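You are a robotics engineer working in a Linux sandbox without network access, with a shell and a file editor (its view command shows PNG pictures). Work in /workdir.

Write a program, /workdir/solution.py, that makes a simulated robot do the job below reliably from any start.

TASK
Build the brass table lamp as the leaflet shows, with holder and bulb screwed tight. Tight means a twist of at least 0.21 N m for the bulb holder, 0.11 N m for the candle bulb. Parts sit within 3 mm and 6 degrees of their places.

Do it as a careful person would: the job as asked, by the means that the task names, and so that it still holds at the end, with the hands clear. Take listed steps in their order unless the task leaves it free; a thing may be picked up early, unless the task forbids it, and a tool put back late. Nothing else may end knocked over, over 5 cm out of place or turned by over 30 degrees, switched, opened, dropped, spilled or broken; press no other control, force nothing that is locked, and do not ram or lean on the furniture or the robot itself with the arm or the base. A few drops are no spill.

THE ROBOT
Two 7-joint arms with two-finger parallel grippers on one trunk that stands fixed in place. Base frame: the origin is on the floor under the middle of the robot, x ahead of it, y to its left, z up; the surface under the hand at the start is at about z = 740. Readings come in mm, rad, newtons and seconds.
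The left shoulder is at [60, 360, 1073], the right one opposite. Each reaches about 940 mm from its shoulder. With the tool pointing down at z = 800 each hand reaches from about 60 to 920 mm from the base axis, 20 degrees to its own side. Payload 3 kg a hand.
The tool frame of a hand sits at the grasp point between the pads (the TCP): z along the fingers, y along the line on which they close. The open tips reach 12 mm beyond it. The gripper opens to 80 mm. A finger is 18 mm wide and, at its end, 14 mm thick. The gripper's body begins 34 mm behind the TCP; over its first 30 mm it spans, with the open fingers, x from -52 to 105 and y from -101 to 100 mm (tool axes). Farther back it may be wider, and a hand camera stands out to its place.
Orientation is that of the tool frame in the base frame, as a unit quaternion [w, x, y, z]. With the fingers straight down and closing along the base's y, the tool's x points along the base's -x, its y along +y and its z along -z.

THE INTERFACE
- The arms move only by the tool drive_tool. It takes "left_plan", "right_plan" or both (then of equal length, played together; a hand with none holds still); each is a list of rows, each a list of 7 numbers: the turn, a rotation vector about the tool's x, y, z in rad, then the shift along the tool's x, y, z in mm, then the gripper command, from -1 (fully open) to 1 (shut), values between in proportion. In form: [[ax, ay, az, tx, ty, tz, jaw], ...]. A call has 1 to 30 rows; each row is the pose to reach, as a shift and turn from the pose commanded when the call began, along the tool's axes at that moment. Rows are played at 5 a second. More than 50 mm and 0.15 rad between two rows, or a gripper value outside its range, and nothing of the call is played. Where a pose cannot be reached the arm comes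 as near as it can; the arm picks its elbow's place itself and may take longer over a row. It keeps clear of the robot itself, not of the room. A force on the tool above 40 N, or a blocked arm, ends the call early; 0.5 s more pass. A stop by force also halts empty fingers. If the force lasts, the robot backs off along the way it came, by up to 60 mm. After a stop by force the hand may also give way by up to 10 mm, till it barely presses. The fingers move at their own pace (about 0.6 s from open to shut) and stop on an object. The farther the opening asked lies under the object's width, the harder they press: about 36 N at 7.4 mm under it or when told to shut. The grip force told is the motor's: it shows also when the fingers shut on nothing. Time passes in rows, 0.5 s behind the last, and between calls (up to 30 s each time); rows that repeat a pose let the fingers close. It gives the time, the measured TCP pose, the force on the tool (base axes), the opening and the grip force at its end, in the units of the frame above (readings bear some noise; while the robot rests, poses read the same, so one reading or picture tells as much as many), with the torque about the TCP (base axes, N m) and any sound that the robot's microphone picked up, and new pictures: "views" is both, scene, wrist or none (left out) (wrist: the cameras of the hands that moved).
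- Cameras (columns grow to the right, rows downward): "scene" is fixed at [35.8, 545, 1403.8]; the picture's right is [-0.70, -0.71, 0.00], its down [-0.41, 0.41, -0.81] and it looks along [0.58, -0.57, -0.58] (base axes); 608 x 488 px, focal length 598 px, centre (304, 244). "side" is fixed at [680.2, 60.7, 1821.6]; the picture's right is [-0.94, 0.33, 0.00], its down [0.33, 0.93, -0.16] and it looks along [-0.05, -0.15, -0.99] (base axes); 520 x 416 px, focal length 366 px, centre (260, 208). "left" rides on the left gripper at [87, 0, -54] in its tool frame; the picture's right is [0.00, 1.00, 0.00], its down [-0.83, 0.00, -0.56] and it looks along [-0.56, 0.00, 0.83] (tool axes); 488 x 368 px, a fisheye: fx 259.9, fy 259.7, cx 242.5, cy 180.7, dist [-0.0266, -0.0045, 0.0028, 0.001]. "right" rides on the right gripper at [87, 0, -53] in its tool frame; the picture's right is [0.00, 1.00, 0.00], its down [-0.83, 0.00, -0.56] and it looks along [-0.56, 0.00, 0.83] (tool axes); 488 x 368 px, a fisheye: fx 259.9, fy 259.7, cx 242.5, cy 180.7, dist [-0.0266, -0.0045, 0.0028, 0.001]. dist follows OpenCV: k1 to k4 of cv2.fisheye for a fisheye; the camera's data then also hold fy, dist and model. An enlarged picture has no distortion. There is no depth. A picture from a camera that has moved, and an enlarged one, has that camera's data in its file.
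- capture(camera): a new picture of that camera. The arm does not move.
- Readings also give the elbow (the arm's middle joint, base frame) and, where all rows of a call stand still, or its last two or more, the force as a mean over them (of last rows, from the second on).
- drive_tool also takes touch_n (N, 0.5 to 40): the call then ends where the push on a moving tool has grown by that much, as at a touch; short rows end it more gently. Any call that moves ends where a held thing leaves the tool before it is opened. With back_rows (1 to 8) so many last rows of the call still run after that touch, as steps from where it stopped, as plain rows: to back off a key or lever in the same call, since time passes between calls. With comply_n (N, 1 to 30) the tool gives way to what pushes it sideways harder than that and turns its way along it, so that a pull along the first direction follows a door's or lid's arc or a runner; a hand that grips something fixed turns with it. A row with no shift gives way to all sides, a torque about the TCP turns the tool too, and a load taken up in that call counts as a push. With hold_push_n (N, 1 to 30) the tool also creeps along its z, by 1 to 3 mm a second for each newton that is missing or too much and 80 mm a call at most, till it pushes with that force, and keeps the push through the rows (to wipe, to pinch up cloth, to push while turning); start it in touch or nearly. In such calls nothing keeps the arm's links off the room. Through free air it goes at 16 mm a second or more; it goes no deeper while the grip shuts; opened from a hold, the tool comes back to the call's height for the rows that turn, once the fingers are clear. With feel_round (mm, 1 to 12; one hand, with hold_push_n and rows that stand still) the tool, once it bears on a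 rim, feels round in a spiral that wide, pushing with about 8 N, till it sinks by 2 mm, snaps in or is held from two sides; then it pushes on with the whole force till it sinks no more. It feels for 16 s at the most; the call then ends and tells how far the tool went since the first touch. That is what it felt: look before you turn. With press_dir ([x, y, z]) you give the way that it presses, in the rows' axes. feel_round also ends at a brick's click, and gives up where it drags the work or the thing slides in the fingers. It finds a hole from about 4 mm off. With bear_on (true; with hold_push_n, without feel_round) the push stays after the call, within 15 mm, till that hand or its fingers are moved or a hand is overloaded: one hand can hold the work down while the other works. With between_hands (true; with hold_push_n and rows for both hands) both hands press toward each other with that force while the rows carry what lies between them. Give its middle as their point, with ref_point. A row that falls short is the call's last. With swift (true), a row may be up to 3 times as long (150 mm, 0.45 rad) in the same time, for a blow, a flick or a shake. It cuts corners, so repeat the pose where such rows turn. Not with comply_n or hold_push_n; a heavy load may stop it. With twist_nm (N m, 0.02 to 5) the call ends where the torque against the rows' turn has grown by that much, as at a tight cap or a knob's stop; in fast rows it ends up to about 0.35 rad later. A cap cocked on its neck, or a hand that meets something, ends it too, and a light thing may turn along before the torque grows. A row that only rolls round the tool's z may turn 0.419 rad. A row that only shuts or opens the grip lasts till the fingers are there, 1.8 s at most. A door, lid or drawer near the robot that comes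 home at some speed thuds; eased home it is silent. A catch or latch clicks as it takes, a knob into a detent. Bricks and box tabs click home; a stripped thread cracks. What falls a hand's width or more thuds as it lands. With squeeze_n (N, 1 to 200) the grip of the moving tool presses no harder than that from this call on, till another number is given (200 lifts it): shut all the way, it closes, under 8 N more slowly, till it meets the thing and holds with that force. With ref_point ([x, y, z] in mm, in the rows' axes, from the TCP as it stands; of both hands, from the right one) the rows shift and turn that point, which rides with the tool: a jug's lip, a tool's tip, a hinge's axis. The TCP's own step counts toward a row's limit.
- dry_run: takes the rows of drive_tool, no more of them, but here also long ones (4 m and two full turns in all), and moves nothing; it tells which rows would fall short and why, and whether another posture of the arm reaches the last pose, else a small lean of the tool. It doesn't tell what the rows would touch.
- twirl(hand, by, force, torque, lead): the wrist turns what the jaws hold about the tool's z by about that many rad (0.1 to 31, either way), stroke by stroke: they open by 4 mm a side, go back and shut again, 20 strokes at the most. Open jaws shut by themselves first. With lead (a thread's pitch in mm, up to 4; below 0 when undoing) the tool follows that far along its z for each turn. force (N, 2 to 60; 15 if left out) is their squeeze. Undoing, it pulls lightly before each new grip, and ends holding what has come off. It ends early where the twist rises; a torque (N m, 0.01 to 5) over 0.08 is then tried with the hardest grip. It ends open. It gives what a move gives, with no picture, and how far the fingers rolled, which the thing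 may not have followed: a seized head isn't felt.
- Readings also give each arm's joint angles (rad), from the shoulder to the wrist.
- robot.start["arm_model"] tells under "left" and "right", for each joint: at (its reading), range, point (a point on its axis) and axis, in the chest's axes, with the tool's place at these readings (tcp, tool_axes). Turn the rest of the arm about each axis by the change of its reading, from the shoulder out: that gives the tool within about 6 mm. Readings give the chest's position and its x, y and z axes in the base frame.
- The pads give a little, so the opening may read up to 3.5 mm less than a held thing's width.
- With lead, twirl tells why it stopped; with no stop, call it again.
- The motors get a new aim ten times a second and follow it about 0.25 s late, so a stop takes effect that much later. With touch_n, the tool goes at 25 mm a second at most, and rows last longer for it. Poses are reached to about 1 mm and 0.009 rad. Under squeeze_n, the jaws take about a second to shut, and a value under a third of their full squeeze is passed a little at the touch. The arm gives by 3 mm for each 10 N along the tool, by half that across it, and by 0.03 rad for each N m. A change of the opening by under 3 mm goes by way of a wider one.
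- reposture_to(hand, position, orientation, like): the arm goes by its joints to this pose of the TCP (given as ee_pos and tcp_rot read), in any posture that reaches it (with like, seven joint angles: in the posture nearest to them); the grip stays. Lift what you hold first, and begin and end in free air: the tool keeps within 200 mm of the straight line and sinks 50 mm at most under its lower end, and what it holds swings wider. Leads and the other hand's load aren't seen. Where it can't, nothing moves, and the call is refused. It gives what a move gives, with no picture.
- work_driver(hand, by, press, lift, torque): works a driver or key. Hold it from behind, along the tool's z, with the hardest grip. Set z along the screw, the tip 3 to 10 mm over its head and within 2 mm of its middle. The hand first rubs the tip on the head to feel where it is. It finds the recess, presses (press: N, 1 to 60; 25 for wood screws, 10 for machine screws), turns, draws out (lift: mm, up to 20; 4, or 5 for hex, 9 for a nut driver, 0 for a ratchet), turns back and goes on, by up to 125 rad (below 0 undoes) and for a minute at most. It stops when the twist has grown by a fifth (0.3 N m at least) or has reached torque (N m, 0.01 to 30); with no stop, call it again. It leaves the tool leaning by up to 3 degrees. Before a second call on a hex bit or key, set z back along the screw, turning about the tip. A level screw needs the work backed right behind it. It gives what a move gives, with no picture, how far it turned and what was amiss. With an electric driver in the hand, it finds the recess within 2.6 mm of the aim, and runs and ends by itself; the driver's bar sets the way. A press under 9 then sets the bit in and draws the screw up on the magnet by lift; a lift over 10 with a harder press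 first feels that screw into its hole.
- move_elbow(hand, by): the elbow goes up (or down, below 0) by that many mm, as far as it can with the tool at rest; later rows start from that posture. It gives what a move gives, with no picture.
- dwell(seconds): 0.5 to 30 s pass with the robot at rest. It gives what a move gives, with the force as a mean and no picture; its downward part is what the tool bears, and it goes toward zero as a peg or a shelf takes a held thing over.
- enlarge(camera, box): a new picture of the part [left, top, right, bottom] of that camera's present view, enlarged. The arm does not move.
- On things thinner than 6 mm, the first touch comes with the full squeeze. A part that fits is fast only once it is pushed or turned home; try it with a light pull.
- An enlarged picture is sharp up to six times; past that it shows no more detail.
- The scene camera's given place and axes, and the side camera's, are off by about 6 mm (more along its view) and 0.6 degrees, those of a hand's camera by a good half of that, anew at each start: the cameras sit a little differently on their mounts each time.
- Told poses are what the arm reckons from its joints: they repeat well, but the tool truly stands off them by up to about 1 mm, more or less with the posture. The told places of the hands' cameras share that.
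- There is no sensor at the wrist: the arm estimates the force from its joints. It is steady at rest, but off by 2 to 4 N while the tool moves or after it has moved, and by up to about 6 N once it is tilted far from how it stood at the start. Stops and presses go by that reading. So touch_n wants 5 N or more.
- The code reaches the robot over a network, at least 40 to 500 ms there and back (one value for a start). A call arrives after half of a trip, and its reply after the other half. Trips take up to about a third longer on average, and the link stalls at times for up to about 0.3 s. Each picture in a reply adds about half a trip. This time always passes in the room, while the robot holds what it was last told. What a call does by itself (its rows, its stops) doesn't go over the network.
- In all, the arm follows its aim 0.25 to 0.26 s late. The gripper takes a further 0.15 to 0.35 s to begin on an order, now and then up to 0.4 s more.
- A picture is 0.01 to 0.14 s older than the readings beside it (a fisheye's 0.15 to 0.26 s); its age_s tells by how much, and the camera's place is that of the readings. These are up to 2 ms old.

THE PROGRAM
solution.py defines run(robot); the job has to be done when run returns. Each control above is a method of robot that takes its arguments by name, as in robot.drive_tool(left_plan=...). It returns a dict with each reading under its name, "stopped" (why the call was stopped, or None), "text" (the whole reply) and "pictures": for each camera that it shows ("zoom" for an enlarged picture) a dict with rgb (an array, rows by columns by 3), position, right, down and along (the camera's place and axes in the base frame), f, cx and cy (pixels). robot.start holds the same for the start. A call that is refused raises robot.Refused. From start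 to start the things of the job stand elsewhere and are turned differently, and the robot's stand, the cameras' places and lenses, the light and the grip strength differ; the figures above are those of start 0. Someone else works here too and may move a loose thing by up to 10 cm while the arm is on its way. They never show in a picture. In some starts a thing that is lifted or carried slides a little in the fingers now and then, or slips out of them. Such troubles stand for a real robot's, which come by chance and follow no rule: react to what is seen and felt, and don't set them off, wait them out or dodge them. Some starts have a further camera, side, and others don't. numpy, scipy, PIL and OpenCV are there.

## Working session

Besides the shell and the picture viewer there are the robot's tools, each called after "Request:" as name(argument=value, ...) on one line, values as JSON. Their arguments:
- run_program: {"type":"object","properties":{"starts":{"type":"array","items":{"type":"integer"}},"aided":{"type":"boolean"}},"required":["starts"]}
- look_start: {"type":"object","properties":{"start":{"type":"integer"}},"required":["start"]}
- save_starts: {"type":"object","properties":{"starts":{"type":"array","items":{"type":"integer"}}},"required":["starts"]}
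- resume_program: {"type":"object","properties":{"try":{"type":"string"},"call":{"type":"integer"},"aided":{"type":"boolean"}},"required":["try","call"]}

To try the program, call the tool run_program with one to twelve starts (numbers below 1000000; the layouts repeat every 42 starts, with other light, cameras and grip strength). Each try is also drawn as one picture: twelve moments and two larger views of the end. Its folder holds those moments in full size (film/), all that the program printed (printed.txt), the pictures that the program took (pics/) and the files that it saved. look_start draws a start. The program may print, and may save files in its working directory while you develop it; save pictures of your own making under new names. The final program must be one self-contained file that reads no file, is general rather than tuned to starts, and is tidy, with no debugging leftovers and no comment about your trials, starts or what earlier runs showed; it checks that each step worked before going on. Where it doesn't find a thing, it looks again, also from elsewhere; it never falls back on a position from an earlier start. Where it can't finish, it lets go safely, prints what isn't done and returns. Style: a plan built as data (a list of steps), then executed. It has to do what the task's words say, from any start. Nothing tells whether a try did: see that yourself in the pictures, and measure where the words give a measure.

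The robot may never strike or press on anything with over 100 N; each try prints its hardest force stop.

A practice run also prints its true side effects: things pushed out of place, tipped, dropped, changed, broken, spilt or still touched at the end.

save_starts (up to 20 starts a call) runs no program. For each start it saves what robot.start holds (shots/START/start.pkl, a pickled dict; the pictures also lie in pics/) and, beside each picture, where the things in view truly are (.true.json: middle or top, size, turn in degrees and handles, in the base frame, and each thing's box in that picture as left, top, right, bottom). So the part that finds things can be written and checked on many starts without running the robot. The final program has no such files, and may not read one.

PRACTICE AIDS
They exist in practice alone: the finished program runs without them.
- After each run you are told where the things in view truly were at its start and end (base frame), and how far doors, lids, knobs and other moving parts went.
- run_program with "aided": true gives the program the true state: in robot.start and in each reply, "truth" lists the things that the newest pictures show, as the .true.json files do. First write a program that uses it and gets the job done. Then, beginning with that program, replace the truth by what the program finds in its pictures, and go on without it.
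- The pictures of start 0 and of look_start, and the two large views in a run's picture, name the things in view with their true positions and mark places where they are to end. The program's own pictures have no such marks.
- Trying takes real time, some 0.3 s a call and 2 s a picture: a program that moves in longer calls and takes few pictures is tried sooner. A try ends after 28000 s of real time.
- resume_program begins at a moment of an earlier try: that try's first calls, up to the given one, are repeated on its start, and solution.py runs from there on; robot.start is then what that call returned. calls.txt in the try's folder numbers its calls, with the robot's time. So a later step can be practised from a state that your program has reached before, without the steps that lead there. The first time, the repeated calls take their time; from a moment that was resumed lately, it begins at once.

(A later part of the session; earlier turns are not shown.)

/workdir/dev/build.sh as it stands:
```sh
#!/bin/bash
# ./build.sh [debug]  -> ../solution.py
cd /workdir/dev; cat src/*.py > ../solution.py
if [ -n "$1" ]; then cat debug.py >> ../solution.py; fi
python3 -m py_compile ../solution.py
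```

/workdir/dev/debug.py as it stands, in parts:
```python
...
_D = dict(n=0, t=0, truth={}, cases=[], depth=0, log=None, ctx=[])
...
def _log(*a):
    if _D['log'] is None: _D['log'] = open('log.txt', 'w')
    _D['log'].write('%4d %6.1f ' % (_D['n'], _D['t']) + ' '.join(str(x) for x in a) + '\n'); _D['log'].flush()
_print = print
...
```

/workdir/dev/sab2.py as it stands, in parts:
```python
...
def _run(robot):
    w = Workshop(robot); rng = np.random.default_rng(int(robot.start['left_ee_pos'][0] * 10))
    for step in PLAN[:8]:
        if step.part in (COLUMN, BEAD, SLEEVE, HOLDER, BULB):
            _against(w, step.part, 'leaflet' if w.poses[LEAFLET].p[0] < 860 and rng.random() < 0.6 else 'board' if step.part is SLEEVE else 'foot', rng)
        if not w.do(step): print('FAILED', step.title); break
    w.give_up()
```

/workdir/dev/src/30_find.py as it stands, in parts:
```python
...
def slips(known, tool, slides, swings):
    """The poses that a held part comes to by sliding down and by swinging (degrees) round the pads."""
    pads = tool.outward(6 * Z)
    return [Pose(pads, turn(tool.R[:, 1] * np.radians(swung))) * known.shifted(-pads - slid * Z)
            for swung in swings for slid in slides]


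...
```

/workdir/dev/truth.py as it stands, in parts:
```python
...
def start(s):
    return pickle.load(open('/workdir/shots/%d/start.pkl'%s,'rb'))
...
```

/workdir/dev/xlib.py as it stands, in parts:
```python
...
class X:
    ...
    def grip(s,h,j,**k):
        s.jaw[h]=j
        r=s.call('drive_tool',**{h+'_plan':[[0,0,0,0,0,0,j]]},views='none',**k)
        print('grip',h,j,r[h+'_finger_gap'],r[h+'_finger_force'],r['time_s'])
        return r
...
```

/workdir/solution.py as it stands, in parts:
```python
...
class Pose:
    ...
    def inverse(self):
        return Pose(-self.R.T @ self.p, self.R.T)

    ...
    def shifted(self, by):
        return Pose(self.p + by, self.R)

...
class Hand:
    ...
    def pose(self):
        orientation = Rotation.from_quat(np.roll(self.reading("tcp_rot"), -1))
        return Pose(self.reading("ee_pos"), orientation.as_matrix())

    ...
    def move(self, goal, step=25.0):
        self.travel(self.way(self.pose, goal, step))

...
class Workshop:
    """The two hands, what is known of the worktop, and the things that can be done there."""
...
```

Request:
resume_program(try="037_start373", call=444, aided=true)

```text
start 373: the program ran to its end; ended at 1061 s after 25 calls; force stops 0; side effects: none; picture: runs/040_start373/film.png
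truly, at the start (base frame, mm): lamp foot middle [720.0, -41.0, 821.0], turned 130.0 degrees; lamp collar middle [487.0, 24.0, 751.0], turned -155.0 degrees; fluted column middle [538.0, 282.0, 768.0], turned 82.0 degrees; china bead middle [556.0, -54.0, 753.0], turned -1.0 degrees; wooden sleeve middle [605.0, 178.0, 760.0], turned -150.0 degrees; brass cup middle [583.0, -418.0, 756.0], turned -88.0 degrees; glass chimney middle [651.0, -315.0, 806.0], turned -136.0 degrees; pleated shade middle [797.0, -405.0, 795.0], turned -178.0 degrees; bulb holder middle [577.0, 14.0, 760.0], turned 144.0 degrees; candle bulb middle [522.0, -246.0, 775.0], turned -91.0 degrees; peg board middle [650.0, 150.0, 751.0], turned -90.0 degrees; parts board middle [711.0, -310.0, 754.0], turned -90.0 degrees
truly, at the end (base frame, mm): lamp foot middle [720.0, -40.0, 821.0], turned 126.0 degrees; lamp collar middle [721.0, -39.0, 775.0], turned 150.0 degrees; fluted column middle [720.0, -40.0, 814.0], turned 48.0 degrees; china bead middle [720.0, -39.0, 855.0], turned -4.0 degrees; wooden sleeve middle [720.0, -40.0, 878.0], turned -175.0 degrees; brass cup middle [721.0, -40.0, 895.0], turned -43.0 degrees; glass chimney middle [721.0, -40.0, 948.0], turned -142.0 degrees; pleated shade middle [797.0, -405.0, 795.0], turned -178.0 degrees; bulb holder middle [720.0, -40.0, 912.0], turned 106.0 degrees; candle bulb middle [720.0, -40.0, 951.0], turned -70.0 degrees
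chimney on
```

Request:
resume_program(try="037_start373", call=454, aided=true)

```text
start 373: the program ran to its end; ended at 1102 s after 29 calls; force stops 0; side effects: none; picture: runs/041_start373/film.png
truly, at the start (base frame, mm): lamp foot middle [720.0, -41.0, 821.0], turned 130.0 degrees; lamp collar middle [487.0, 24.0, 751.0], turned -155.0 degrees; fluted column middle [538.0, 282.0, 768.0], turned 82.0 degrees; china bead middle [556.0, -54.0, 753.0], turned -1.0 degrees; wooden sleeve middle [605.0, 178.0, 760.0], turned -150.0 degrees; brass cup middle [583.0, -418.0, 756.0], turned -88.0 degrees; glass chimney middle [651.0, -315.0, 806.0], turned -136.0 degrees; pleated shade middle [797.0, -405.0, 795.0], turned -178.0 degrees; bulb holder middle [577.0, 14.0, 760.0], turned 144.0 degrees; candle bulb middle [522.0, -246.0, 775.0], turned -91.0 degrees; peg board middle [650.0, 150.0, 751.0], turned -90.0 degrees; parts board middle [711.0, -310.0, 754.0], turned -90.0 degrees
truly, at the end (base frame, mm): lamp foot middle [720.0, -40.0, 821.0], turned 126.0 degrees; lamp collar middle [721.0, -39.0, 775.0], turned 150.0 degrees; fluted column middle [720.0, -40.0, 814.0], turned 48.0 degrees; china bead middle [720.0, -39.0, 855.0], turned -4.0 degrees; wooden sleeve middle [720.0, -40.0, 878.0], turned -175.0 degrees; brass cup middle [721.0, -39.0, 895.0], turned -43.0 degrees; glass chimney middle [720.0, -40.0, 948.0], turned -79.0 degrees; pleated shade middle [797.0, -405.0, 795.0], turned -178.0 degrees; bulb holder middle [720.0, -40.0, 912.0], turned 106.0 degrees; candle bulb middle [720.0, -40.0, 951.0], turned -70.0 degrees
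first the chimney has swung round in the fingers
chimney on
```

```bash
cd /workdir; cp dev/v3_solution.py solution.py; for d in runs/040_start373 runs/041_start373; do echo == $d; grep -v "fit_pose\|dry" $d/log.txt | cut -c1-230; done
```

```text
== runs/040_start373
   0    0.0 measure_grip right
   1    0.0    fit_held 0.2s score 0.25 chimney at [ 720.2  -43.8 1057. ] tilt 12.4 | err [ 0.2 10.2 13. ] true tilt 15
   4 1023.3    search_held 3.5s score 0.36 chimney at [ 719.6  -54.  1043.9] tilt 14.7 | err [  8.6   4.  -50.1] true tilt 15
   4 1023.3    held [14.  -1.5 63.5] axis deg [-14.4   2.2] gap 48.5 j [ 10.  39.  30.  53. -18.  92. -47.]
   5 1023.3 measure_foot right 
   9 1033.6 measure_grip right
  10 1033.6    fit_held 0.2s score 0.54 chimney at [ 721.4  -39.9 1062.4] tilt 0.2 | err [ 0.4  0.1 -0.6] true tilt 0
  10 1033.6    held [13.5 -2.3 63.5] axis deg [-14.3   2.2] gap 48.5 j [  4.  27.  27.  80.  -7.  62. -11.]
  11 1035.6 sink  
  13 1042.0    sunk [ 719.6  -42.1 1012.7] True short 2.8 F [0.2 0.2 4. ]
  13 1042.0 let_go right
  15 1045.7 inspect Stand the chimney in the cup
  21 1053.4    fit_mounted 0.1s score 0.52 chimney at [721.7 -40.5 947.4] tilt 0.1 | err [ 0.7 -0.5 -0.6] true tilt 0
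  22 1059.3 unwind
  23 1060.7    unwound right [ 379.6 -440.  1099.5] [-13. -41.  -1. 152.  -1.  69. -13.]
  23 1060.7 PRINT chimney on
  23 1060.7 end cpu 6
== runs/041_start373
   0    0.0 measure_grip right
   1    0.0    fit_held 0.2s score 0.10 chimney at [ 382.8 -440.9 1055.9] tilt 0.9 | err [53.8 -0.9 -6.1] true tilt 63
   4 1053.9    search_held 2.9s score 0.53 chimney at [ 330.3 -440.5 1061.1] tilt 62.8 | err [  1.3  -0.5 -50.9] true tilt 63
   4 1053.9 PRINT first the chimney has swung round in the fingers
   4 1053.9 do Stand the chimney in the cup
   4 1053.9 back_off
   5 1059.0 unwind
   6 1059.9    unwound right [ 379.9 -440.2 1100.1] [-13. -41.  -1. 152.  -1.  69. -13.]
   6 1059.9 measure_grip right
   7 1059.9    fit_held 0.2s score 0.52 chimney at [ 330.  -440.5 1061.1] tilt 62.8 | err [ 1.  -0.5 -0.9] true tilt 63
   7 1059.9    held [50.2 -0.4 38.7] axis deg [-51.1   0.2] gap 48.3 j [-13. -41.  -1. 152.  -1.  69. -13.]
   8 1059.9 measure_foot right 
  13 1074.5 measure_grip right
  14 1074.5    fit_held 0.3s score 0.67 chimney at [ 719.2  -35.1 1062.2] tilt 5.0 | err [0.2 0.9 0.2] true tilt 5
  14 1074.5    held [48.3 -0.4 41.9] axis deg [-48.6   0.2] gap 48.3 j [  -8.   34.   27.   81.   52.   72. -104.]
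  15 1076.8 sink  
  17 1083.2    drive_tool {'touch_n': 6} [722.1, -49.6, 1011.2] F [4.4, 3.4, 2.1] gap 48.3 stopped in row 2 (right hand): the force on the tool changed by as much as was asked; the commanded pose now lies on the row's line, as far
  17 1083.2    sunk [ 722.1  -49.6 1011.2] True short 3.1 F [4.4 3.4 2.1]
  17 1083.2 let_go right
  19 1086.4 inspect Stand the chimney in the cup
  25 1095.3    fit_mounted 0.1s score 0.52 chimney at [720.7 -40.  947.2] tilt 0.1 | err [ 0.7  0.  -0.8] true tilt 0
  26 1100.4 unwind
  27 1102.0    unwound right [ 379.9 -439.7 1099.7] [-13. -41.  -1. 152.  -1.  69. -13.]
  27 1102.0 PRINT chimney on
  27 1102.0 end cpu 6
```

```bash
cd /workdir/dev; cat > sab3.py <<'E'

# ================= harness: search forced on; on some starts the believed grip is falsified
HELD_FAST = 1.0
_rng = np.random.default_rng(1)
_take = Workshop.take
def take(self, part, goals):
    hand = _take(self, part, goals)
    if hand and _D['sab']:
        slid = _rng.uniform(3, 14); swung = _rng.uniform(-28, 28)
        hand.move(hand.pose.shifted(20 * Z), 10)
        tool = hand.pose
        false = slips(tool * hand.grip.held, tool, [-slid], [-swung])[0]
        hand.grip = replace(hand.grip, held=tool.inverse() * false)
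        _log('   SAB', part.name, 'slid %.1f swung %.1f' % (slid, swung))
    return hand
Workshop.take = take
_run0 = _run
def _run(robot):
    global _rng
    seed = int(abs(robot.start['left_ee_pos'][0]) * 10)
    _rng = np.random.default_rng(seed); _D['sab'] = seed % 2 == 0
    _print('sabotaged' if _D['sab'] else 'plain')
    _run0(robot)
E
./build.sh debug; cat sab3.py >> ../solution.py; python -m py_compile ../solution.py
```

```text
(no output)
```

Request:
run_program(starts=[385,389,392,402,406,417,414,415,378,380,398,400], aided=true)

```text
start 385: the program ran to its end; ended at 1478 s after 820 calls; force stops 0; side effects: none; picture: runs/042_start385/film.png
truly, at the start (base frame, mm): lamp foot middle [558.0, -94.0, 821.0], turned -62.0 degrees; lamp collar middle [395.0, -6.0, 751.0], turned 128.0 degrees; fluted column middle [618.0, 222.0, 768.0], turned 83.0 degrees; china bead middle [683.0, -28.0, 753.0], turned -43.0 degrees; wooden sleeve middle [690.0, -113.0, 750.0], turned 39.0 degrees; brass cup middle [399.0, -191.0, 747.0], turned -174.0 degrees; glass chimney middle [428.0, -284.0, 796.0], turned 120.0 degrees; pleated shade middle [638.0, -488.0, 793.0], turned -144.0 degrees; bulb holder middle [333.0, -326.0, 760.0], turned -108.0 degrees; candle bulb middle [723.0, -237.0, 785.0], turned -176.0 degrees; parts board middle [609.0, -342.0, 754.0], turned -89.0 degrees; peg board middle [550.0, 100.0, 751.0], turned -90.0 degrees
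truly, at the end (base frame, mm): lamp foot middle [558.0, -94.0, 821.0], turned -63.0 degrees; lamp collar middle [558.0, -94.0, 775.0], turned 102.0 degrees; fluted column middle [558.0, -93.0, 814.0], turned 41.0 degrees; china bead middle [558.0, -95.0, 855.0], turned -102.0 degrees; wooden sleeve middle [558.0, -94.0, 878.0], turned 100.0 degrees; brass cup middle [558.0, -95.0, 895.0], turned -166.0 degrees; glass chimney middle [558.0, -95.0, 948.0], turned 139.0 degrees; pleated shade middle [559.0, -94.0, 981.0], turned -104.0 degrees; bulb holder middle [558.0, -94.0, 912.0], turned 167.0 degrees; candle bulb middle [558.0, -94.0, 951.0], turned -157.0 degrees; parts board middle [609.0, -342.0, 754.0], turned -89.0 degrees
sabotaged
Slide the collar onto the rod: the collar is not where it was.
Slide the sleeve on: there is no place to put the sleeve down.
Screw the bulb holder tight: the bulb holder has swung round in the fingers.
Stand the chimney in the cup: the chimney has swung round in the fingers.
The lamp is built.

start 389: the program ran to its end; ended at 1238 s after 614 calls; force stops 0; side effects: none; picture: runs/042_start389/film.png
truly, at the start (base frame, mm): lamp foot middle [593.0, -8.0, 821.0], turned -97.0 degrees; lamp collar middle [722.0, 238.0, 751.0], turned -115.0 degrees; fluted column middle [627.0, 354.0, 768.0], turned 169.0 degrees; china bead middle [401.0, -6.0, 753.0], turned -115.0 degrees; wooden sleeve middle [484.0, 236.0, 750.0], turned 95.0 degrees; brass cup middle [716.0, 47.0, 747.0], turned 64.0 degrees; glass chimney middle [336.0, -137.0, 796.0], turned -177.0 degrees; pleated shade middle [767.0, -309.0, 794.0], turned 111.0 degrees; bulb holder middle [467.0, 108.0, 760.0], turned -46.0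 degrees; candle bulb middle [631.0, -292.0, 785.0], turned 158.0 degrees; parts board middle [647.0, -254.0, 754.0], turned -80.0 degrees; peg board middle [594.0, 197.0, 751.0], turned -89.0 degrees; leaflet middle [871.0, 116.0, 873.0], turned -91.0 degrees
truly, at the end (base frame, mm): lamp foot middle [593.0, -10.0, 821.0], turned -100.0 degrees; lamp collar middle [592.0, -10.0, 775.0], turned -178.0 degrees; fluted column middle [592.0, -10.0, 814.0], turned 136.0 degrees; china bead middle [593.0, -10.0, 855.0], turned -126.0 degrees; wooden sleeve middle [593.0, -10.0, 878.0], turned 59.0 degrees; brass cup middle [592.0, -9.0, 895.0], turned 161.0 degrees; glass chimney middle [593.0, -10.0, 948.0], turned -177.0 degrees; pleated shade middle [593.0, -9.0, 981.0], turned -150.0 degrees; bulb holder middle [593.0, -10.0, 912.0], turned -81.0 degrees; candle bulb middle [593.0, -10.0, 951.0], turned -164.0 degrees
plain
Slide the cup on, open side up: the cup is not where it was.
The lamp is built.

start 392: the program ran to its end; ended at 1871 s after 825 calls; force stops 1, the hardest at 40 N; side effects: none; picture: runs/042_start392/film.png
truly, at the start (base frame, mm): lamp foot middle [598.0, -93.0, 821.0], turned 23.0 degrees; lamp collar middle [387.0, -31.0, 751.0], turned -98.0 degrees; fluted column middle [369.0, 65.0, 768.0], turned -96.0 degrees; china bead middle [544.0, 255.0, 753.0], turned -30.0 degrees; wooden sleeve middle [704.0, 120.0, 750.0], turned -77.0 degrees; brass cup middle [688.0, -236.0, 757.0], turned -150.0 degrees; glass chimney middle [342.0, -348.0, 796.0], turned -24.0 degrees; pleated shade middle [644.0, -422.0, 797.0], turned 11.0 degrees; bulb holder middle [435.0, -163.0, 760.0], turned 175.0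 degrees; candle bulb middle [439.0, -318.0, 775.0], turned -33.0 degrees; peg board middle [550.0, 100.0, 751.0], turned -90.0 degrees; parts board middle [590.0, -315.0, 754.0], turned -90.0 degrees
truly, at the end (base frame, mm): lamp foot middle [598.0, -92.0, 821.0], turned 22.0 degrees; lamp collar middle [598.0, -93.0, 775.0], turned -109.0 degrees; fluted column middle [599.0, -93.0, 814.0], turned -117.0 degrees; china bead middle [598.0, -92.0, 855.0], turned -78.0 degrees; wooden sleeve middle [598.0, -92.0, 878.0], turned -129.0 degrees; brass cup middle [599.0, -92.0, 895.0], turned -128.0 degrees; glass chimney middle [600.0, -91.0, 948.0], turned 72.0 degrees; pleated shade middle [599.0, -90.0, 981.0], turned 139.0 degrees; bulb holder middle [598.0, -92.0, 912.0], turned 152.0 degrees; candle bulb middle [598.0, -92.0, 951.0], turned -5.0 degrees; parts board middle [590.0, -315.0, 754.0], turned -90.0 degrees
sabotaged
Slide the cup on, open side up: the cup has swung round in the fingers.
Screw the bulb holder tight: the bulb holder is not where it was.
Set the shade on the chimney: the shade has slipped from the fingers.
Set the shade on the chimney: the shade has slipped from the fingers.
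Set the shade on the chimney: the fingers do not close properly on the shade.
The lamp is built.

start 402: the program ran to its end; ended at 1087 s after 555 calls; force stops 0; side effects: none; picture: runs/042_start402/film.png
truly, at the start (base frame, mm): lamp foot middle [633.0, -8.0, 821.0], turned -92.0 degrees; lamp collar middle [527.0, 132.0, 751.0], turned -164.0 degrees; fluted column middle [847.0, -48.0, 768.0], turned 19.0 degrees; china bead middle [745.0, 92.0, 753.0], turned -52.0 degrees; wooden sleeve middle [440.0, 190.0, 750.0], turned 134.0 degrees; brass cup middle [478.0, -99.0, 747.0], turned -53.0 degrees; glass chimney middle [642.0, -151.0, 806.0], turned -122.0 degrees; pleated shade middle [726.0, -318.0, 797.0], turned 44.0 degrees; bulb holder middle [741.0, -55.0, 760.0], turned 149.0 degrees; candle bulb middle [499.0, 16.0, 775.0], turned -58.0 degrees; peg board middle [650.0, 200.0, 751.0], turned -90.0 degrees; parts board middle [698.0, -253.0, 754.0], turned -97.0 degrees
truly, at the end (base frame, mm): lamp foot middle [633.0, -8.0, 821.0], turned -93.0 degrees; lamp collar middle [634.0, -8.0, 775.0], turned -114.0 degrees; fluted column middle [633.0, -8.0, 814.0], turned 88.0 degrees; china bead middle [633.0, -7.0, 855.0], turned -59.0 degrees; wooden sleeve middle [632.0, -8.0, 878.0], turned 121.0 degrees; brass cup middle [633.0, -8.0, 895.0], turned -54.0 degrees; glass chimney middle [633.0, -8.0, 948.0], turned -101.0 degrees; pleated shade middle [633.0, -7.0, 981.0], turned 74.0 degrees; bulb holder middle [633.0, -8.0, 912.0], turned -177.0 degrees; candle bulb middle [633.0, -8.0, 951.0], turned -80.0 degrees
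plain
The lamp is built.

start 406: the program ran to its end; ended at 1704 s after 871 calls; force stops 0; side effects: none; picture: runs/042_start406/film.png
truly, at the start (base frame, mm): lamp foot middle [422.0, -51.0, 821.0], turned 69.0 degrees; lamp collar middle [682.0, 171.0, 761.0], turned -4.0 degrees; fluted column middle [567.0, -77.0, 768.0], turned 165.0 degrees; china bead middle [419.0, 121.0, 753.0], turned -3.0 degrees; wooden sleeve middle [453.0, 218.0, 750.0], turned -92.0 degrees; brass cup middle [316.0, -305.0, 747.0], turned -118.0 degrees; glass chimney middle [561.0, -191.0, 806.0], turned 19.0 degrees; pleated shade middle [659.0, -419.0, 794.0], turned -29.0 degrees; bulb holder middle [353.0, -189.0, 760.0], turned 1.0 degrees; candle bulb middle [434.0, -189.0, 775.0], turned -134.0 degrees; peg board middle [600.0, 146.0, 751.0], turned -102.0 degrees; parts board middle [595.0, -288.0, 754.0], turned -87.0 degrees
truly, at the end (base frame, mm): lamp foot middle [422.0, -51.0, 821.0], turned 68.0 degrees; lamp collar middle [422.0, -50.0, 775.0], turned -55.0 degrees; fluted column middle [422.0, -51.0, 814.0], turned 152.0 degrees; china bead middle [421.0, -51.0, 855.0], turned -26.0 degrees; wooden sleeve middle [422.0, -51.0, 878.0], turned -132.0 degrees; brass cup middle [422.0, -52.0, 895.0], turned -75.0 degrees; glass chimney middle [422.0, -51.0, 948.0], turned 39.0 degrees; pleated shade middle [422.0, -53.0, 981.0], turned 116.0 degrees; bulb holder middle [422.0, -51.0, 912.0], turned -66.0 degrees; candle bulb middle [422.0, -51.0, 951.0], turned -106.0 degrees; parts board middle [595.0, -288.0, 754.0], turned -87.0 degrees
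sabotaged
Slide the column on, narrow end up: the column has swung round in the fingers.
Slide the bead on: the bead has swung round in the fingers.
Slide the sleeve on: there is no place to put the sleeve down.
Slide the cup on, open side up: the cup has swung round in the fingers.
Slide the cup on, open side up: the cup has slipped from the fingers.
Screw the bulb holder tight: the bulb holder has slipped from the fingers.
The lamp is built.

start 417: the program ran to its end; ended at 1359 s after 703 calls; force stops 0; side effects: none; picture: runs/042_start417/film.png
truly, at the start (base frame, mm): lamp foot middle [517.0, -41.0, 821.0], turned 125.0 degrees; lamp collar middle [804.0, 135.0, 751.0], turned 28.0 degrees; fluted column middle [754.0, -50.0, 768.0], turned -99.0 degrees; china bead middle [661.0, 78.0, 763.0], turned 149.0 degrees; wooden sleeve middle [684.0, -48.0, 750.0], turned -99.0 degrees; brass cup middle [563.0, -206.0, 747.0], turned -86.0 degrees; glass chimney middle [836.0, 45.0, 796.0], turned -149.0 degrees; pleated shade middle [808.0, -424.0, 794.0], turned -135.0 degrees; bulb holder middle [658.0, -245.0, 770.0], turned -104.0 degrees; candle bulb middle [624.0, -175.0, 775.0], turned -97.0 degrees; peg board middle [641.0, 161.0, 751.0], turned -96.0 degrees; parts board middle [755.0, -280.0, 754.0], turned -92.0 degrees
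truly, at the end (base frame, mm): lamp foot middle [518.0, -40.0, 821.0], turned 120.0 degrees; lamp collar middle [519.0, -39.0, 775.0], turned 3.0 degrees; fluted column middle [518.0, -39.0, 814.0], turned -93.0 degrees; china bead middle [518.0, -39.0, 855.0], turned 132.0 degrees; wooden sleeve middle [518.0, -40.0, 878.0], turned -93.0 degrees; brass cup middle [518.0, -39.0, 895.0], turned -32.0 degrees; glass chimney middle [518.0, -40.0, 948.0], turned 150.0 degrees; pleated shade middle [518.0, -38.0, 981.0], turned -163.0 degrees; bulb holder middle [518.0, -40.0, 912.0], turned -134.0 degrees; candle bulb middle [518.0, -40.0, 951.0], turned -78.0 degrees
sabotaged
Slide the column on, narrow end up: the column has swung round in the fingers.
Slide the bead on: the bead has swung round in the fingers.
Slide the sleeve on: there is no place to put the sleeve down.
Slide the sleeve on: the sleeve has swung round in the fingers.
Screw the bulb holder tight: the bulb holder has swung round in the fingers.
Set the shade on the chimney: the shade has swung round in the fingers.
The lamp is built.

start 414: the program ran to its end; ended at 1385 s after 644 calls; force stops 0; side effects: none; picture: runs/042_start414/film.png
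truly, at the start (base frame, mm): lamp foot middle [513.0, -35.0, 821.0], turned 56.0 degrees; lamp collar middle [794.0, 29.0, 751.0], turned -76.0 degrees; fluted column middle [662.0, -76.0, 768.0], turned -154.0 degrees; china bead middle [439.0, 172.0, 753.0], turned 12.0 degrees; wooden sleeve middle [632.0, 27.0, 750.0], turned -22.0 degrees; brass cup middle [518.0, -307.0, 747.0], turned -55.0 degrees; glass chimney middle [848.0, -91.0, 764.0], turned 175.0 degrees; pleated shade middle [750.0, -283.0, 797.0], turned -91.0 degrees; bulb holder middle [787.0, -15.0, 760.0], turned 26.0 degrees; candle bulb middle [624.0, -422.0, 775.0], turned 114.0 degrees; parts board middle [706.0, -252.0, 754.0], turned -91.0 degrees; peg board middle [650.0, 150.0, 751.0], turned -90.0 degrees; leaflet middle [969.0, -64.0, 873.0], turned -88.0 degrees
truly, at the end (base frame, mm): lamp foot middle [513.0, -36.0, 821.0], turned 55.0 degrees; lamp collar middle [513.0, -36.0, 775.0], turned -148.0 degrees; fluted column middle [513.0, -36.0, 814.0], turned -146.0 degrees; china bead middle [513.0, -37.0, 855.0], turned 1.0 degrees; wooden sleeve middle [513.0, -36.0, 878.0], turned -13.0 degrees; brass cup middle [512.0, -36.0, 895.0], turned -47.0 degrees; glass chimney middle [513.0, -36.0, 948.0], turned 54.0 degrees; pleated shade middle [513.0, -35.0, 981.0], turned -60.0 degrees; bulb holder middle [513.0, -36.0, 912.0], turned -3.0 degrees; candle bulb middle [513.0, -36.0, 951.0], turned 154.0 degrees
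plain
The lamp is built.

start 415: the program ran to its end; ended at 1213 s after 533 calls; force stops 0; side effects: none; picture: runs/042_start415/film.png
truly, at the start (base frame, mm): lamp foot middle [720.0, -41.0, 821.0], turned 130.0 degrees; lamp collar middle [487.0, 24.0, 751.0], turned -155.0 degrees; fluted column middle [538.0, 282.0, 768.0], turned 82.0 degrees; china bead middle [556.0, -54.0, 753.0], turned -1.0 degrees; wooden sleeve middle [605.0, 178.0, 760.0], turned -150.0 degrees; brass cup middle [583.0, -418.0, 756.0], turned -88.0 degrees; glass chimney middle [651.0, -315.0, 806.0], turned -136.0 degrees; pleated shade middle [797.0, -405.0, 795.0], turned -178.0 degrees; bulb holder middle [577.0, 14.0, 760.0], turned 144.0 degrees; candle bulb middle [522.0, -246.0, 775.0], turned -91.0 degrees; peg board middle [650.0, 150.0, 751.0], turned -90.0 degrees; parts board middle [711.0, -310.0, 754.0], turned -90.0 degrees
truly, at the end (base frame, mm): lamp foot middle [720.0, -41.0, 821.0], turned 127.0 degrees; lamp collar middle [720.0, -40.0, 775.0], turned 145.0 degrees; fluted column middle [719.0, -41.0, 814.0], turned 49.0 degrees; china bead middle [720.0, -41.0, 855.0], turned 9.0 degrees; wooden sleeve middle [720.0, -41.0, 878.0], turned -174.0 degrees; brass cup middle [720.0, -41.0, 895.0], turned -42.0 degrees; glass chimney middle [720.0, -41.0, 948.0], turned -106.0 degrees; pleated shade middle [721.0, -41.0, 981.0], turned 145.0 degrees; bulb holder middle [720.0, -41.0, 912.0], turned 109.0 degrees; candle bulb middle [720.0, -41.0, 951.0], turned -74.0 degrees
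plain
The lamp is built.

start 378: the program ran to its end; ended at 1695 s after 739 calls; force stops 0; side effects: none; picture: runs/042_start378/film.png
truly, at the start (base frame, mm): lamp foot middle [567.0, -7.0, 821.0], turned -104.0 degrees; lamp collar middle [473.0, 160.0, 751.0], turned 171.0 degrees; fluted column middle [602.0, 216.0, 778.0], turned -129.0 degrees; china bead middle [705.0, 37.0, 753.0], turned -159.0 degrees; wooden sleeve middle [458.0, -27.0, 750.0], turned 20.0 degrees; brass cup middle [504.0, -339.0, 753.0], turned 123.0 degrees; glass chimney middle [672.0, -172.0, 806.0], turned -173.0 degrees; pleated shade middle [720.0, -299.0, 797.0], turned 104.0 degrees; bulb holder middle [572.0, -221.0, 770.0], turned -39.0 degrees; candle bulb middle [477.0, -132.0, 775.0], turned -179.0 degrees; peg board middle [636.0, 228.0, 751.0], turned -91.0 degrees; parts board middle [648.0, -255.0, 754.0], turned -89.0 degrees; leaflet middle [934.0, 98.0, 873.0], turned -95.0 degrees
truly, at the end (base frame, mm): lamp foot middle [567.0, -7.0, 821.0], turned -106.0 degrees; lamp collar middle [567.0, -7.0, 775.0], turned 159.0 degrees; fluted column middle [568.0, -6.0, 814.0], turned -151.0 degrees; china bead middle [567.0, -7.0, 855.0], turned -162.0 degrees; wooden sleeve middle [567.0, -6.0, 878.0], turned 37.0 degrees; brass cup middle [567.0, -7.0, 895.0], turned -160.0 degrees; glass chimney middle [567.0, -8.0, 948.0], turned -151.0 degrees; pleated shade middle [567.0, -7.0, 981.0], turned 138.0 degrees; bulb holder middle [567.0, -7.0, 912.0], turned -53.0 degrees; candle bulb middle [567.0, -7.0, 951.0], turned -171.0 degrees
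sabotaged
Slide the sleeve on: there is no place to put the sleeve down.
Stand the chimney in the cup: the chimney has slipped from the fingers.
Stand the chimney in the cup: the chimney has swung round in the fingers.
Set the shade on the chimney: the shade has slipped from the fingers.
Set the shade on the chimney: the shade has swung round in the fingers.
The lamp is built.

start 380: the program ran to its end; ended at 1430 s after 680 calls; force stops 0; side effects: none; picture: runs/042_start380/film.png
truly, at the start (base frame, mm): lamp foot middle [680.0, 18.0, 821.0], turned 154.0 degrees; lamp collar middle [492.0, 219.0, 751.0], turned 60.0 degrees; fluted column middle [720.0, 267.0, 753.0], turned -91.0 degrees; china bead middle [613.0, 349.0, 753.0], turned 5.0 degrees; wooden sleeve middle [429.0, -15.0, 750.0], turned -92.0 degrees; brass cup middle [538.0, -37.0, 747.0], turned 83.0 degrees; glass chimney middle [461.0, 52.0, 796.0], turned -61.0 degrees; pleated shade middle [693.0, -342.0, 796.0], turned -3.0 degrees; bulb holder middle [768.0, -82.0, 755.0], turned -31.0 degrees; candle bulb middle [572.0, -379.0, 775.0], turned -101.0 degrees; parts board middle [629.0, -225.0, 754.0], turned -88.0 degrees; peg board middle [600.0, 200.0, 751.0], turned -90.0 degrees; leaflet middle [944.0, 57.0, 873.0], turned -95.0 degrees
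truly, at the end (base frame, mm): lamp foot middle [679.0, 17.0, 821.0], turned 151.0 degrees; lamp collar middle [679.0, 17.0, 775.0], turned -3.0 degrees; fluted column middle [679.0, 16.0, 814.0], turned -146.0 degrees; china bead middle [679.0, 18.0, 855.0], turned -28.0 degrees; wooden sleeve middle [679.0, 17.0, 878.0], turned -136.0 degrees; brass cup middle [679.0, 16.0, 895.0], turned 79.0 degrees; glass chimney middle [679.0, 17.0, 948.0], turned -61.0 degrees; pleated shade middle [679.0, 16.0, 981.0], turned -15.0 degrees; bulb holder middle [679.0, 17.0, 912.0], turned -15.0 degrees; candle bulb middle [679.0, 17.0, 951.0], turned -62.0 degrees
plain
Slide the column on, narrow end up: the column has slipped from the fingers.
The lamp is built.

start 398: the program ran to its end; ended at 1412 s after 709 calls; force stops 0; side effects: none; picture: runs/042_start398/film.png
truly, at the start (base frame, mm): lamp foot middle [601.0, 24.0, 821.0], turned 2.0 degrees; lamp collar middle [458.0, -7.0, 751.0], turned 78.0 degrees; fluted column middle [449.0, 247.0, 753.0], turned -69.0 degrees; china bead middle [495.0, 384.0, 757.0], turned 27.0 degrees; wooden sleeve middle [706.0, -29.0, 750.0], turned 60.0 degrees; brass cup middle [427.0, -94.0, 747.0], turned -127.0 degrees; glass chimney middle [729.0, 120.0, 796.0], turned 98.0 degrees; pleated shade middle [626.0, -329.0, 796.0], turned 162.0 degrees; bulb holder middle [738.0, -111.0, 770.0], turned 164.0 degrees; candle bulb middle [497.0, -312.0, 775.0], turned -16.0 degrees; peg board middle [562.0, 290.0, 751.0], turned -76.0 degrees; parts board middle [636.0, -207.0, 754.0], turned -89.0 degrees
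truly, at the end (base frame, mm): lamp foot middle [601.0, 25.0, 821.0], turned 1.0 degrees; lamp collar middle [601.0, 24.0, 775.0], turned 85.0 degrees; fluted column middle [601.0, 24.0, 814.0], turned 94.0 degrees; china bead middle [602.0, 24.0, 855.0], turned 48.0 degrees; wooden sleeve middle [601.0, 24.0, 878.0], turned -69.0 degrees; brass cup middle [601.0, 24.0, 895.0], turned -109.0 degrees; glass chimney middle [600.0, 24.0, 948.0], turned 76.0 degrees; pleated shade middle [601.0, 25.0, 981.0], turned -145.0 degrees; bulb holder middle [601.0, 25.0, 912.0], turned 175.0 degrees; candle bulb middle [601.0, 25.0, 951.0], turned 23.0 degrees; peg board middle [562.0, 290.0, 751.0], turned -76.0 degrees
sabotaged
Stand the chimney in the cup: the chimney has swung round in the fingers.
Set the shade on the chimney: the shade has swung round in the fingers.
The lamp is built.

start 400: the program ran to its end; ended at 1816 s after 916 calls; force stops 0; side effects: lamp chimney on the floor; picture: runs/042_start400/film.png
truly, at the start (base frame, mm): lamp foot middle [661.0, 58.0, 821.0], turned -90.0 degrees; lamp collar middle [687.0, 397.0, 751.0], turned 62.0 degrees; fluted column middle [604.0, 246.0, 778.0], turned 116.0 degrees; china bead middle [533.0, 54.0, 753.0], turned -75.0 degrees; wooden sleeve middle [784.0, 127.0, 750.0], turned 76.0 degrees; brass cup middle [399.0, -153.0, 747.0], turned 111.0 degrees; glass chimney middle [758.0, -15.0, 765.0], turned 170.0 degrees; pleated shade middle [798.0, -279.0, 793.0], turned 97.0 degrees; bulb holder middle [421.0, 19.0, 760.0], turned 150.0 degrees; candle bulb middle [620.0, -340.0, 775.0], turned -32.0 degrees; peg board middle [603.0, 239.0, 751.0], turned -97.0 degrees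; parts board middle [657.0, -208.0, 754.0], turned -89.0 degrees
truly, at the end (base frame, mm): lamp foot middle [660.0, 56.0, 821.0], turned -92.0 degrees; lamp collar middle [661.0, 55.0, 775.0], turned 1.0 degrees; fluted column middle [660.0, 55.0, 814.0], turned 72.0 degrees; china bead middle [661.0, 56.0, 855.0], turned -105.0 degrees; wooden sleeve middle [661.0, 55.0, 878.0], turned -3.0 degrees; brass cup middle [661.0, 55.0, 895.0], turned 105.0 degrees; glass chimney middle [1002.0, -743.0, 25.0], turned 126.0 degrees; pleated shade middle [798.0, -279.0, 793.0], turned 97.0 degrees; bulb holder middle [660.0, 56.0, 912.0], turned 130.0 degrees; candle bulb middle [660.0, 56.0, 951.0], turned -2.0 degrees
sabotaged
Slide the column on, narrow end up: the column is not where it was.
Slide the bead on: the bead has swung round in the fingers.
Slide the sleeve on: the sleeve has swung round in the fingers.
Slide the cup on, open side up: the cup has swung round in the fingers.
Screw the bulb holder tight: the bulb holder has swung round in the fingers.
Screw the bulb holder tight: reposture_to was refused: it found no way there; nothing moved.
Screw the bulb tight: the bulb has swung round in the fingers.
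Stand the chimney in the cup: the chimney has slipped from the fingers.
Stand the chimney in the cup: the chimney is not in its place.
Stand the chimney in the cup: the chimney is not to be seen.
Stand the chimney in the cup: the chimney is not to be seen.
Stand the chimney in the cup: the chimney is not to be seen.
Stand the chimney in the cup: the chimney is not to be seen.
Stand the chimney in the cup: the chimney is not to be seen.
Stand the chimney in the cup: the chimney is not to be seen.
Not done: Stand the chimney in the cup; Set the shade on the chimney; Take the hands away.
```

```bash
cd /workdir; ls runs | tail -15; ls dev dev/src; wc -l dev/src/*.py
```

```text
039_start373
040_start373
041_start373
042_start378
042_start380
042_start385
042_start389
042_start392
042_start398
042_start400
042_start402
042_start406
042_start414
042_start415
042_start417
dev:
a.out
b.out
build.sh
cs.py
debug.py
dv.py
fake.py
fitprof.py
gt.pkl
gt.py
lg.sh
lint.py
m.png
m373.pkl
mont.py
mounts.pkl
probe.py
prof.out
prof0.py
prof1.py
res.py
res373.py
sab.py
sab2.py
sab3.py
shift.py
sim.out
sim.py
src
src_before_tidy
src_v3
sub.py
t1.py
t10.py
t11.py
t12.py
t13.py
t14.py
t2.py
t20.py
t21.py
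t22.py
t23.py
t24.py
t25.py
t26.py
t27.py
t28.py
t29.py
t3.py
t30.py
t31.py
t32.py
t33.py
t34.py
t4.py
t40.py
t41.py
t42.py
t43.py
t44.py
t45.py
t46.py
t47.py
t48.py
t49.py
t5.py
t50.py
t51.py
t52.py
t53.py
t54.py
t55.py
t56.py
t57.py
t58.py
t6.py
t60.py
t61.py
t62.py
t63.py
t64.py
t65.py
t66.py
t67.py
t7.py
t8.py
t9.py
tq.py
truth.py
v1_solution.py
v2_solution.py
v3_solution.py
x1.py
x2.py
x3.py
x4.py
x5.py
x6.py
x7.py
xlib.py

dev/src:
00_head.py
10_geom.py
15_things.py
20_view.py
30_find.py
40_arms.py
50_plan.py
60_work.py
70_run.py
   61 dev/src/00_head.py
  255 dev/src/10_geom.py
   60 dev/src/15_things.py
  213 dev/src/20_view.py
  203 dev/src/30_find.py
  290 dev/src/40_arms.py
  258 dev/src/50_plan.py
  568 dev/src/60_work.py
   25 dev/src/70_run.py
 1933 total
```

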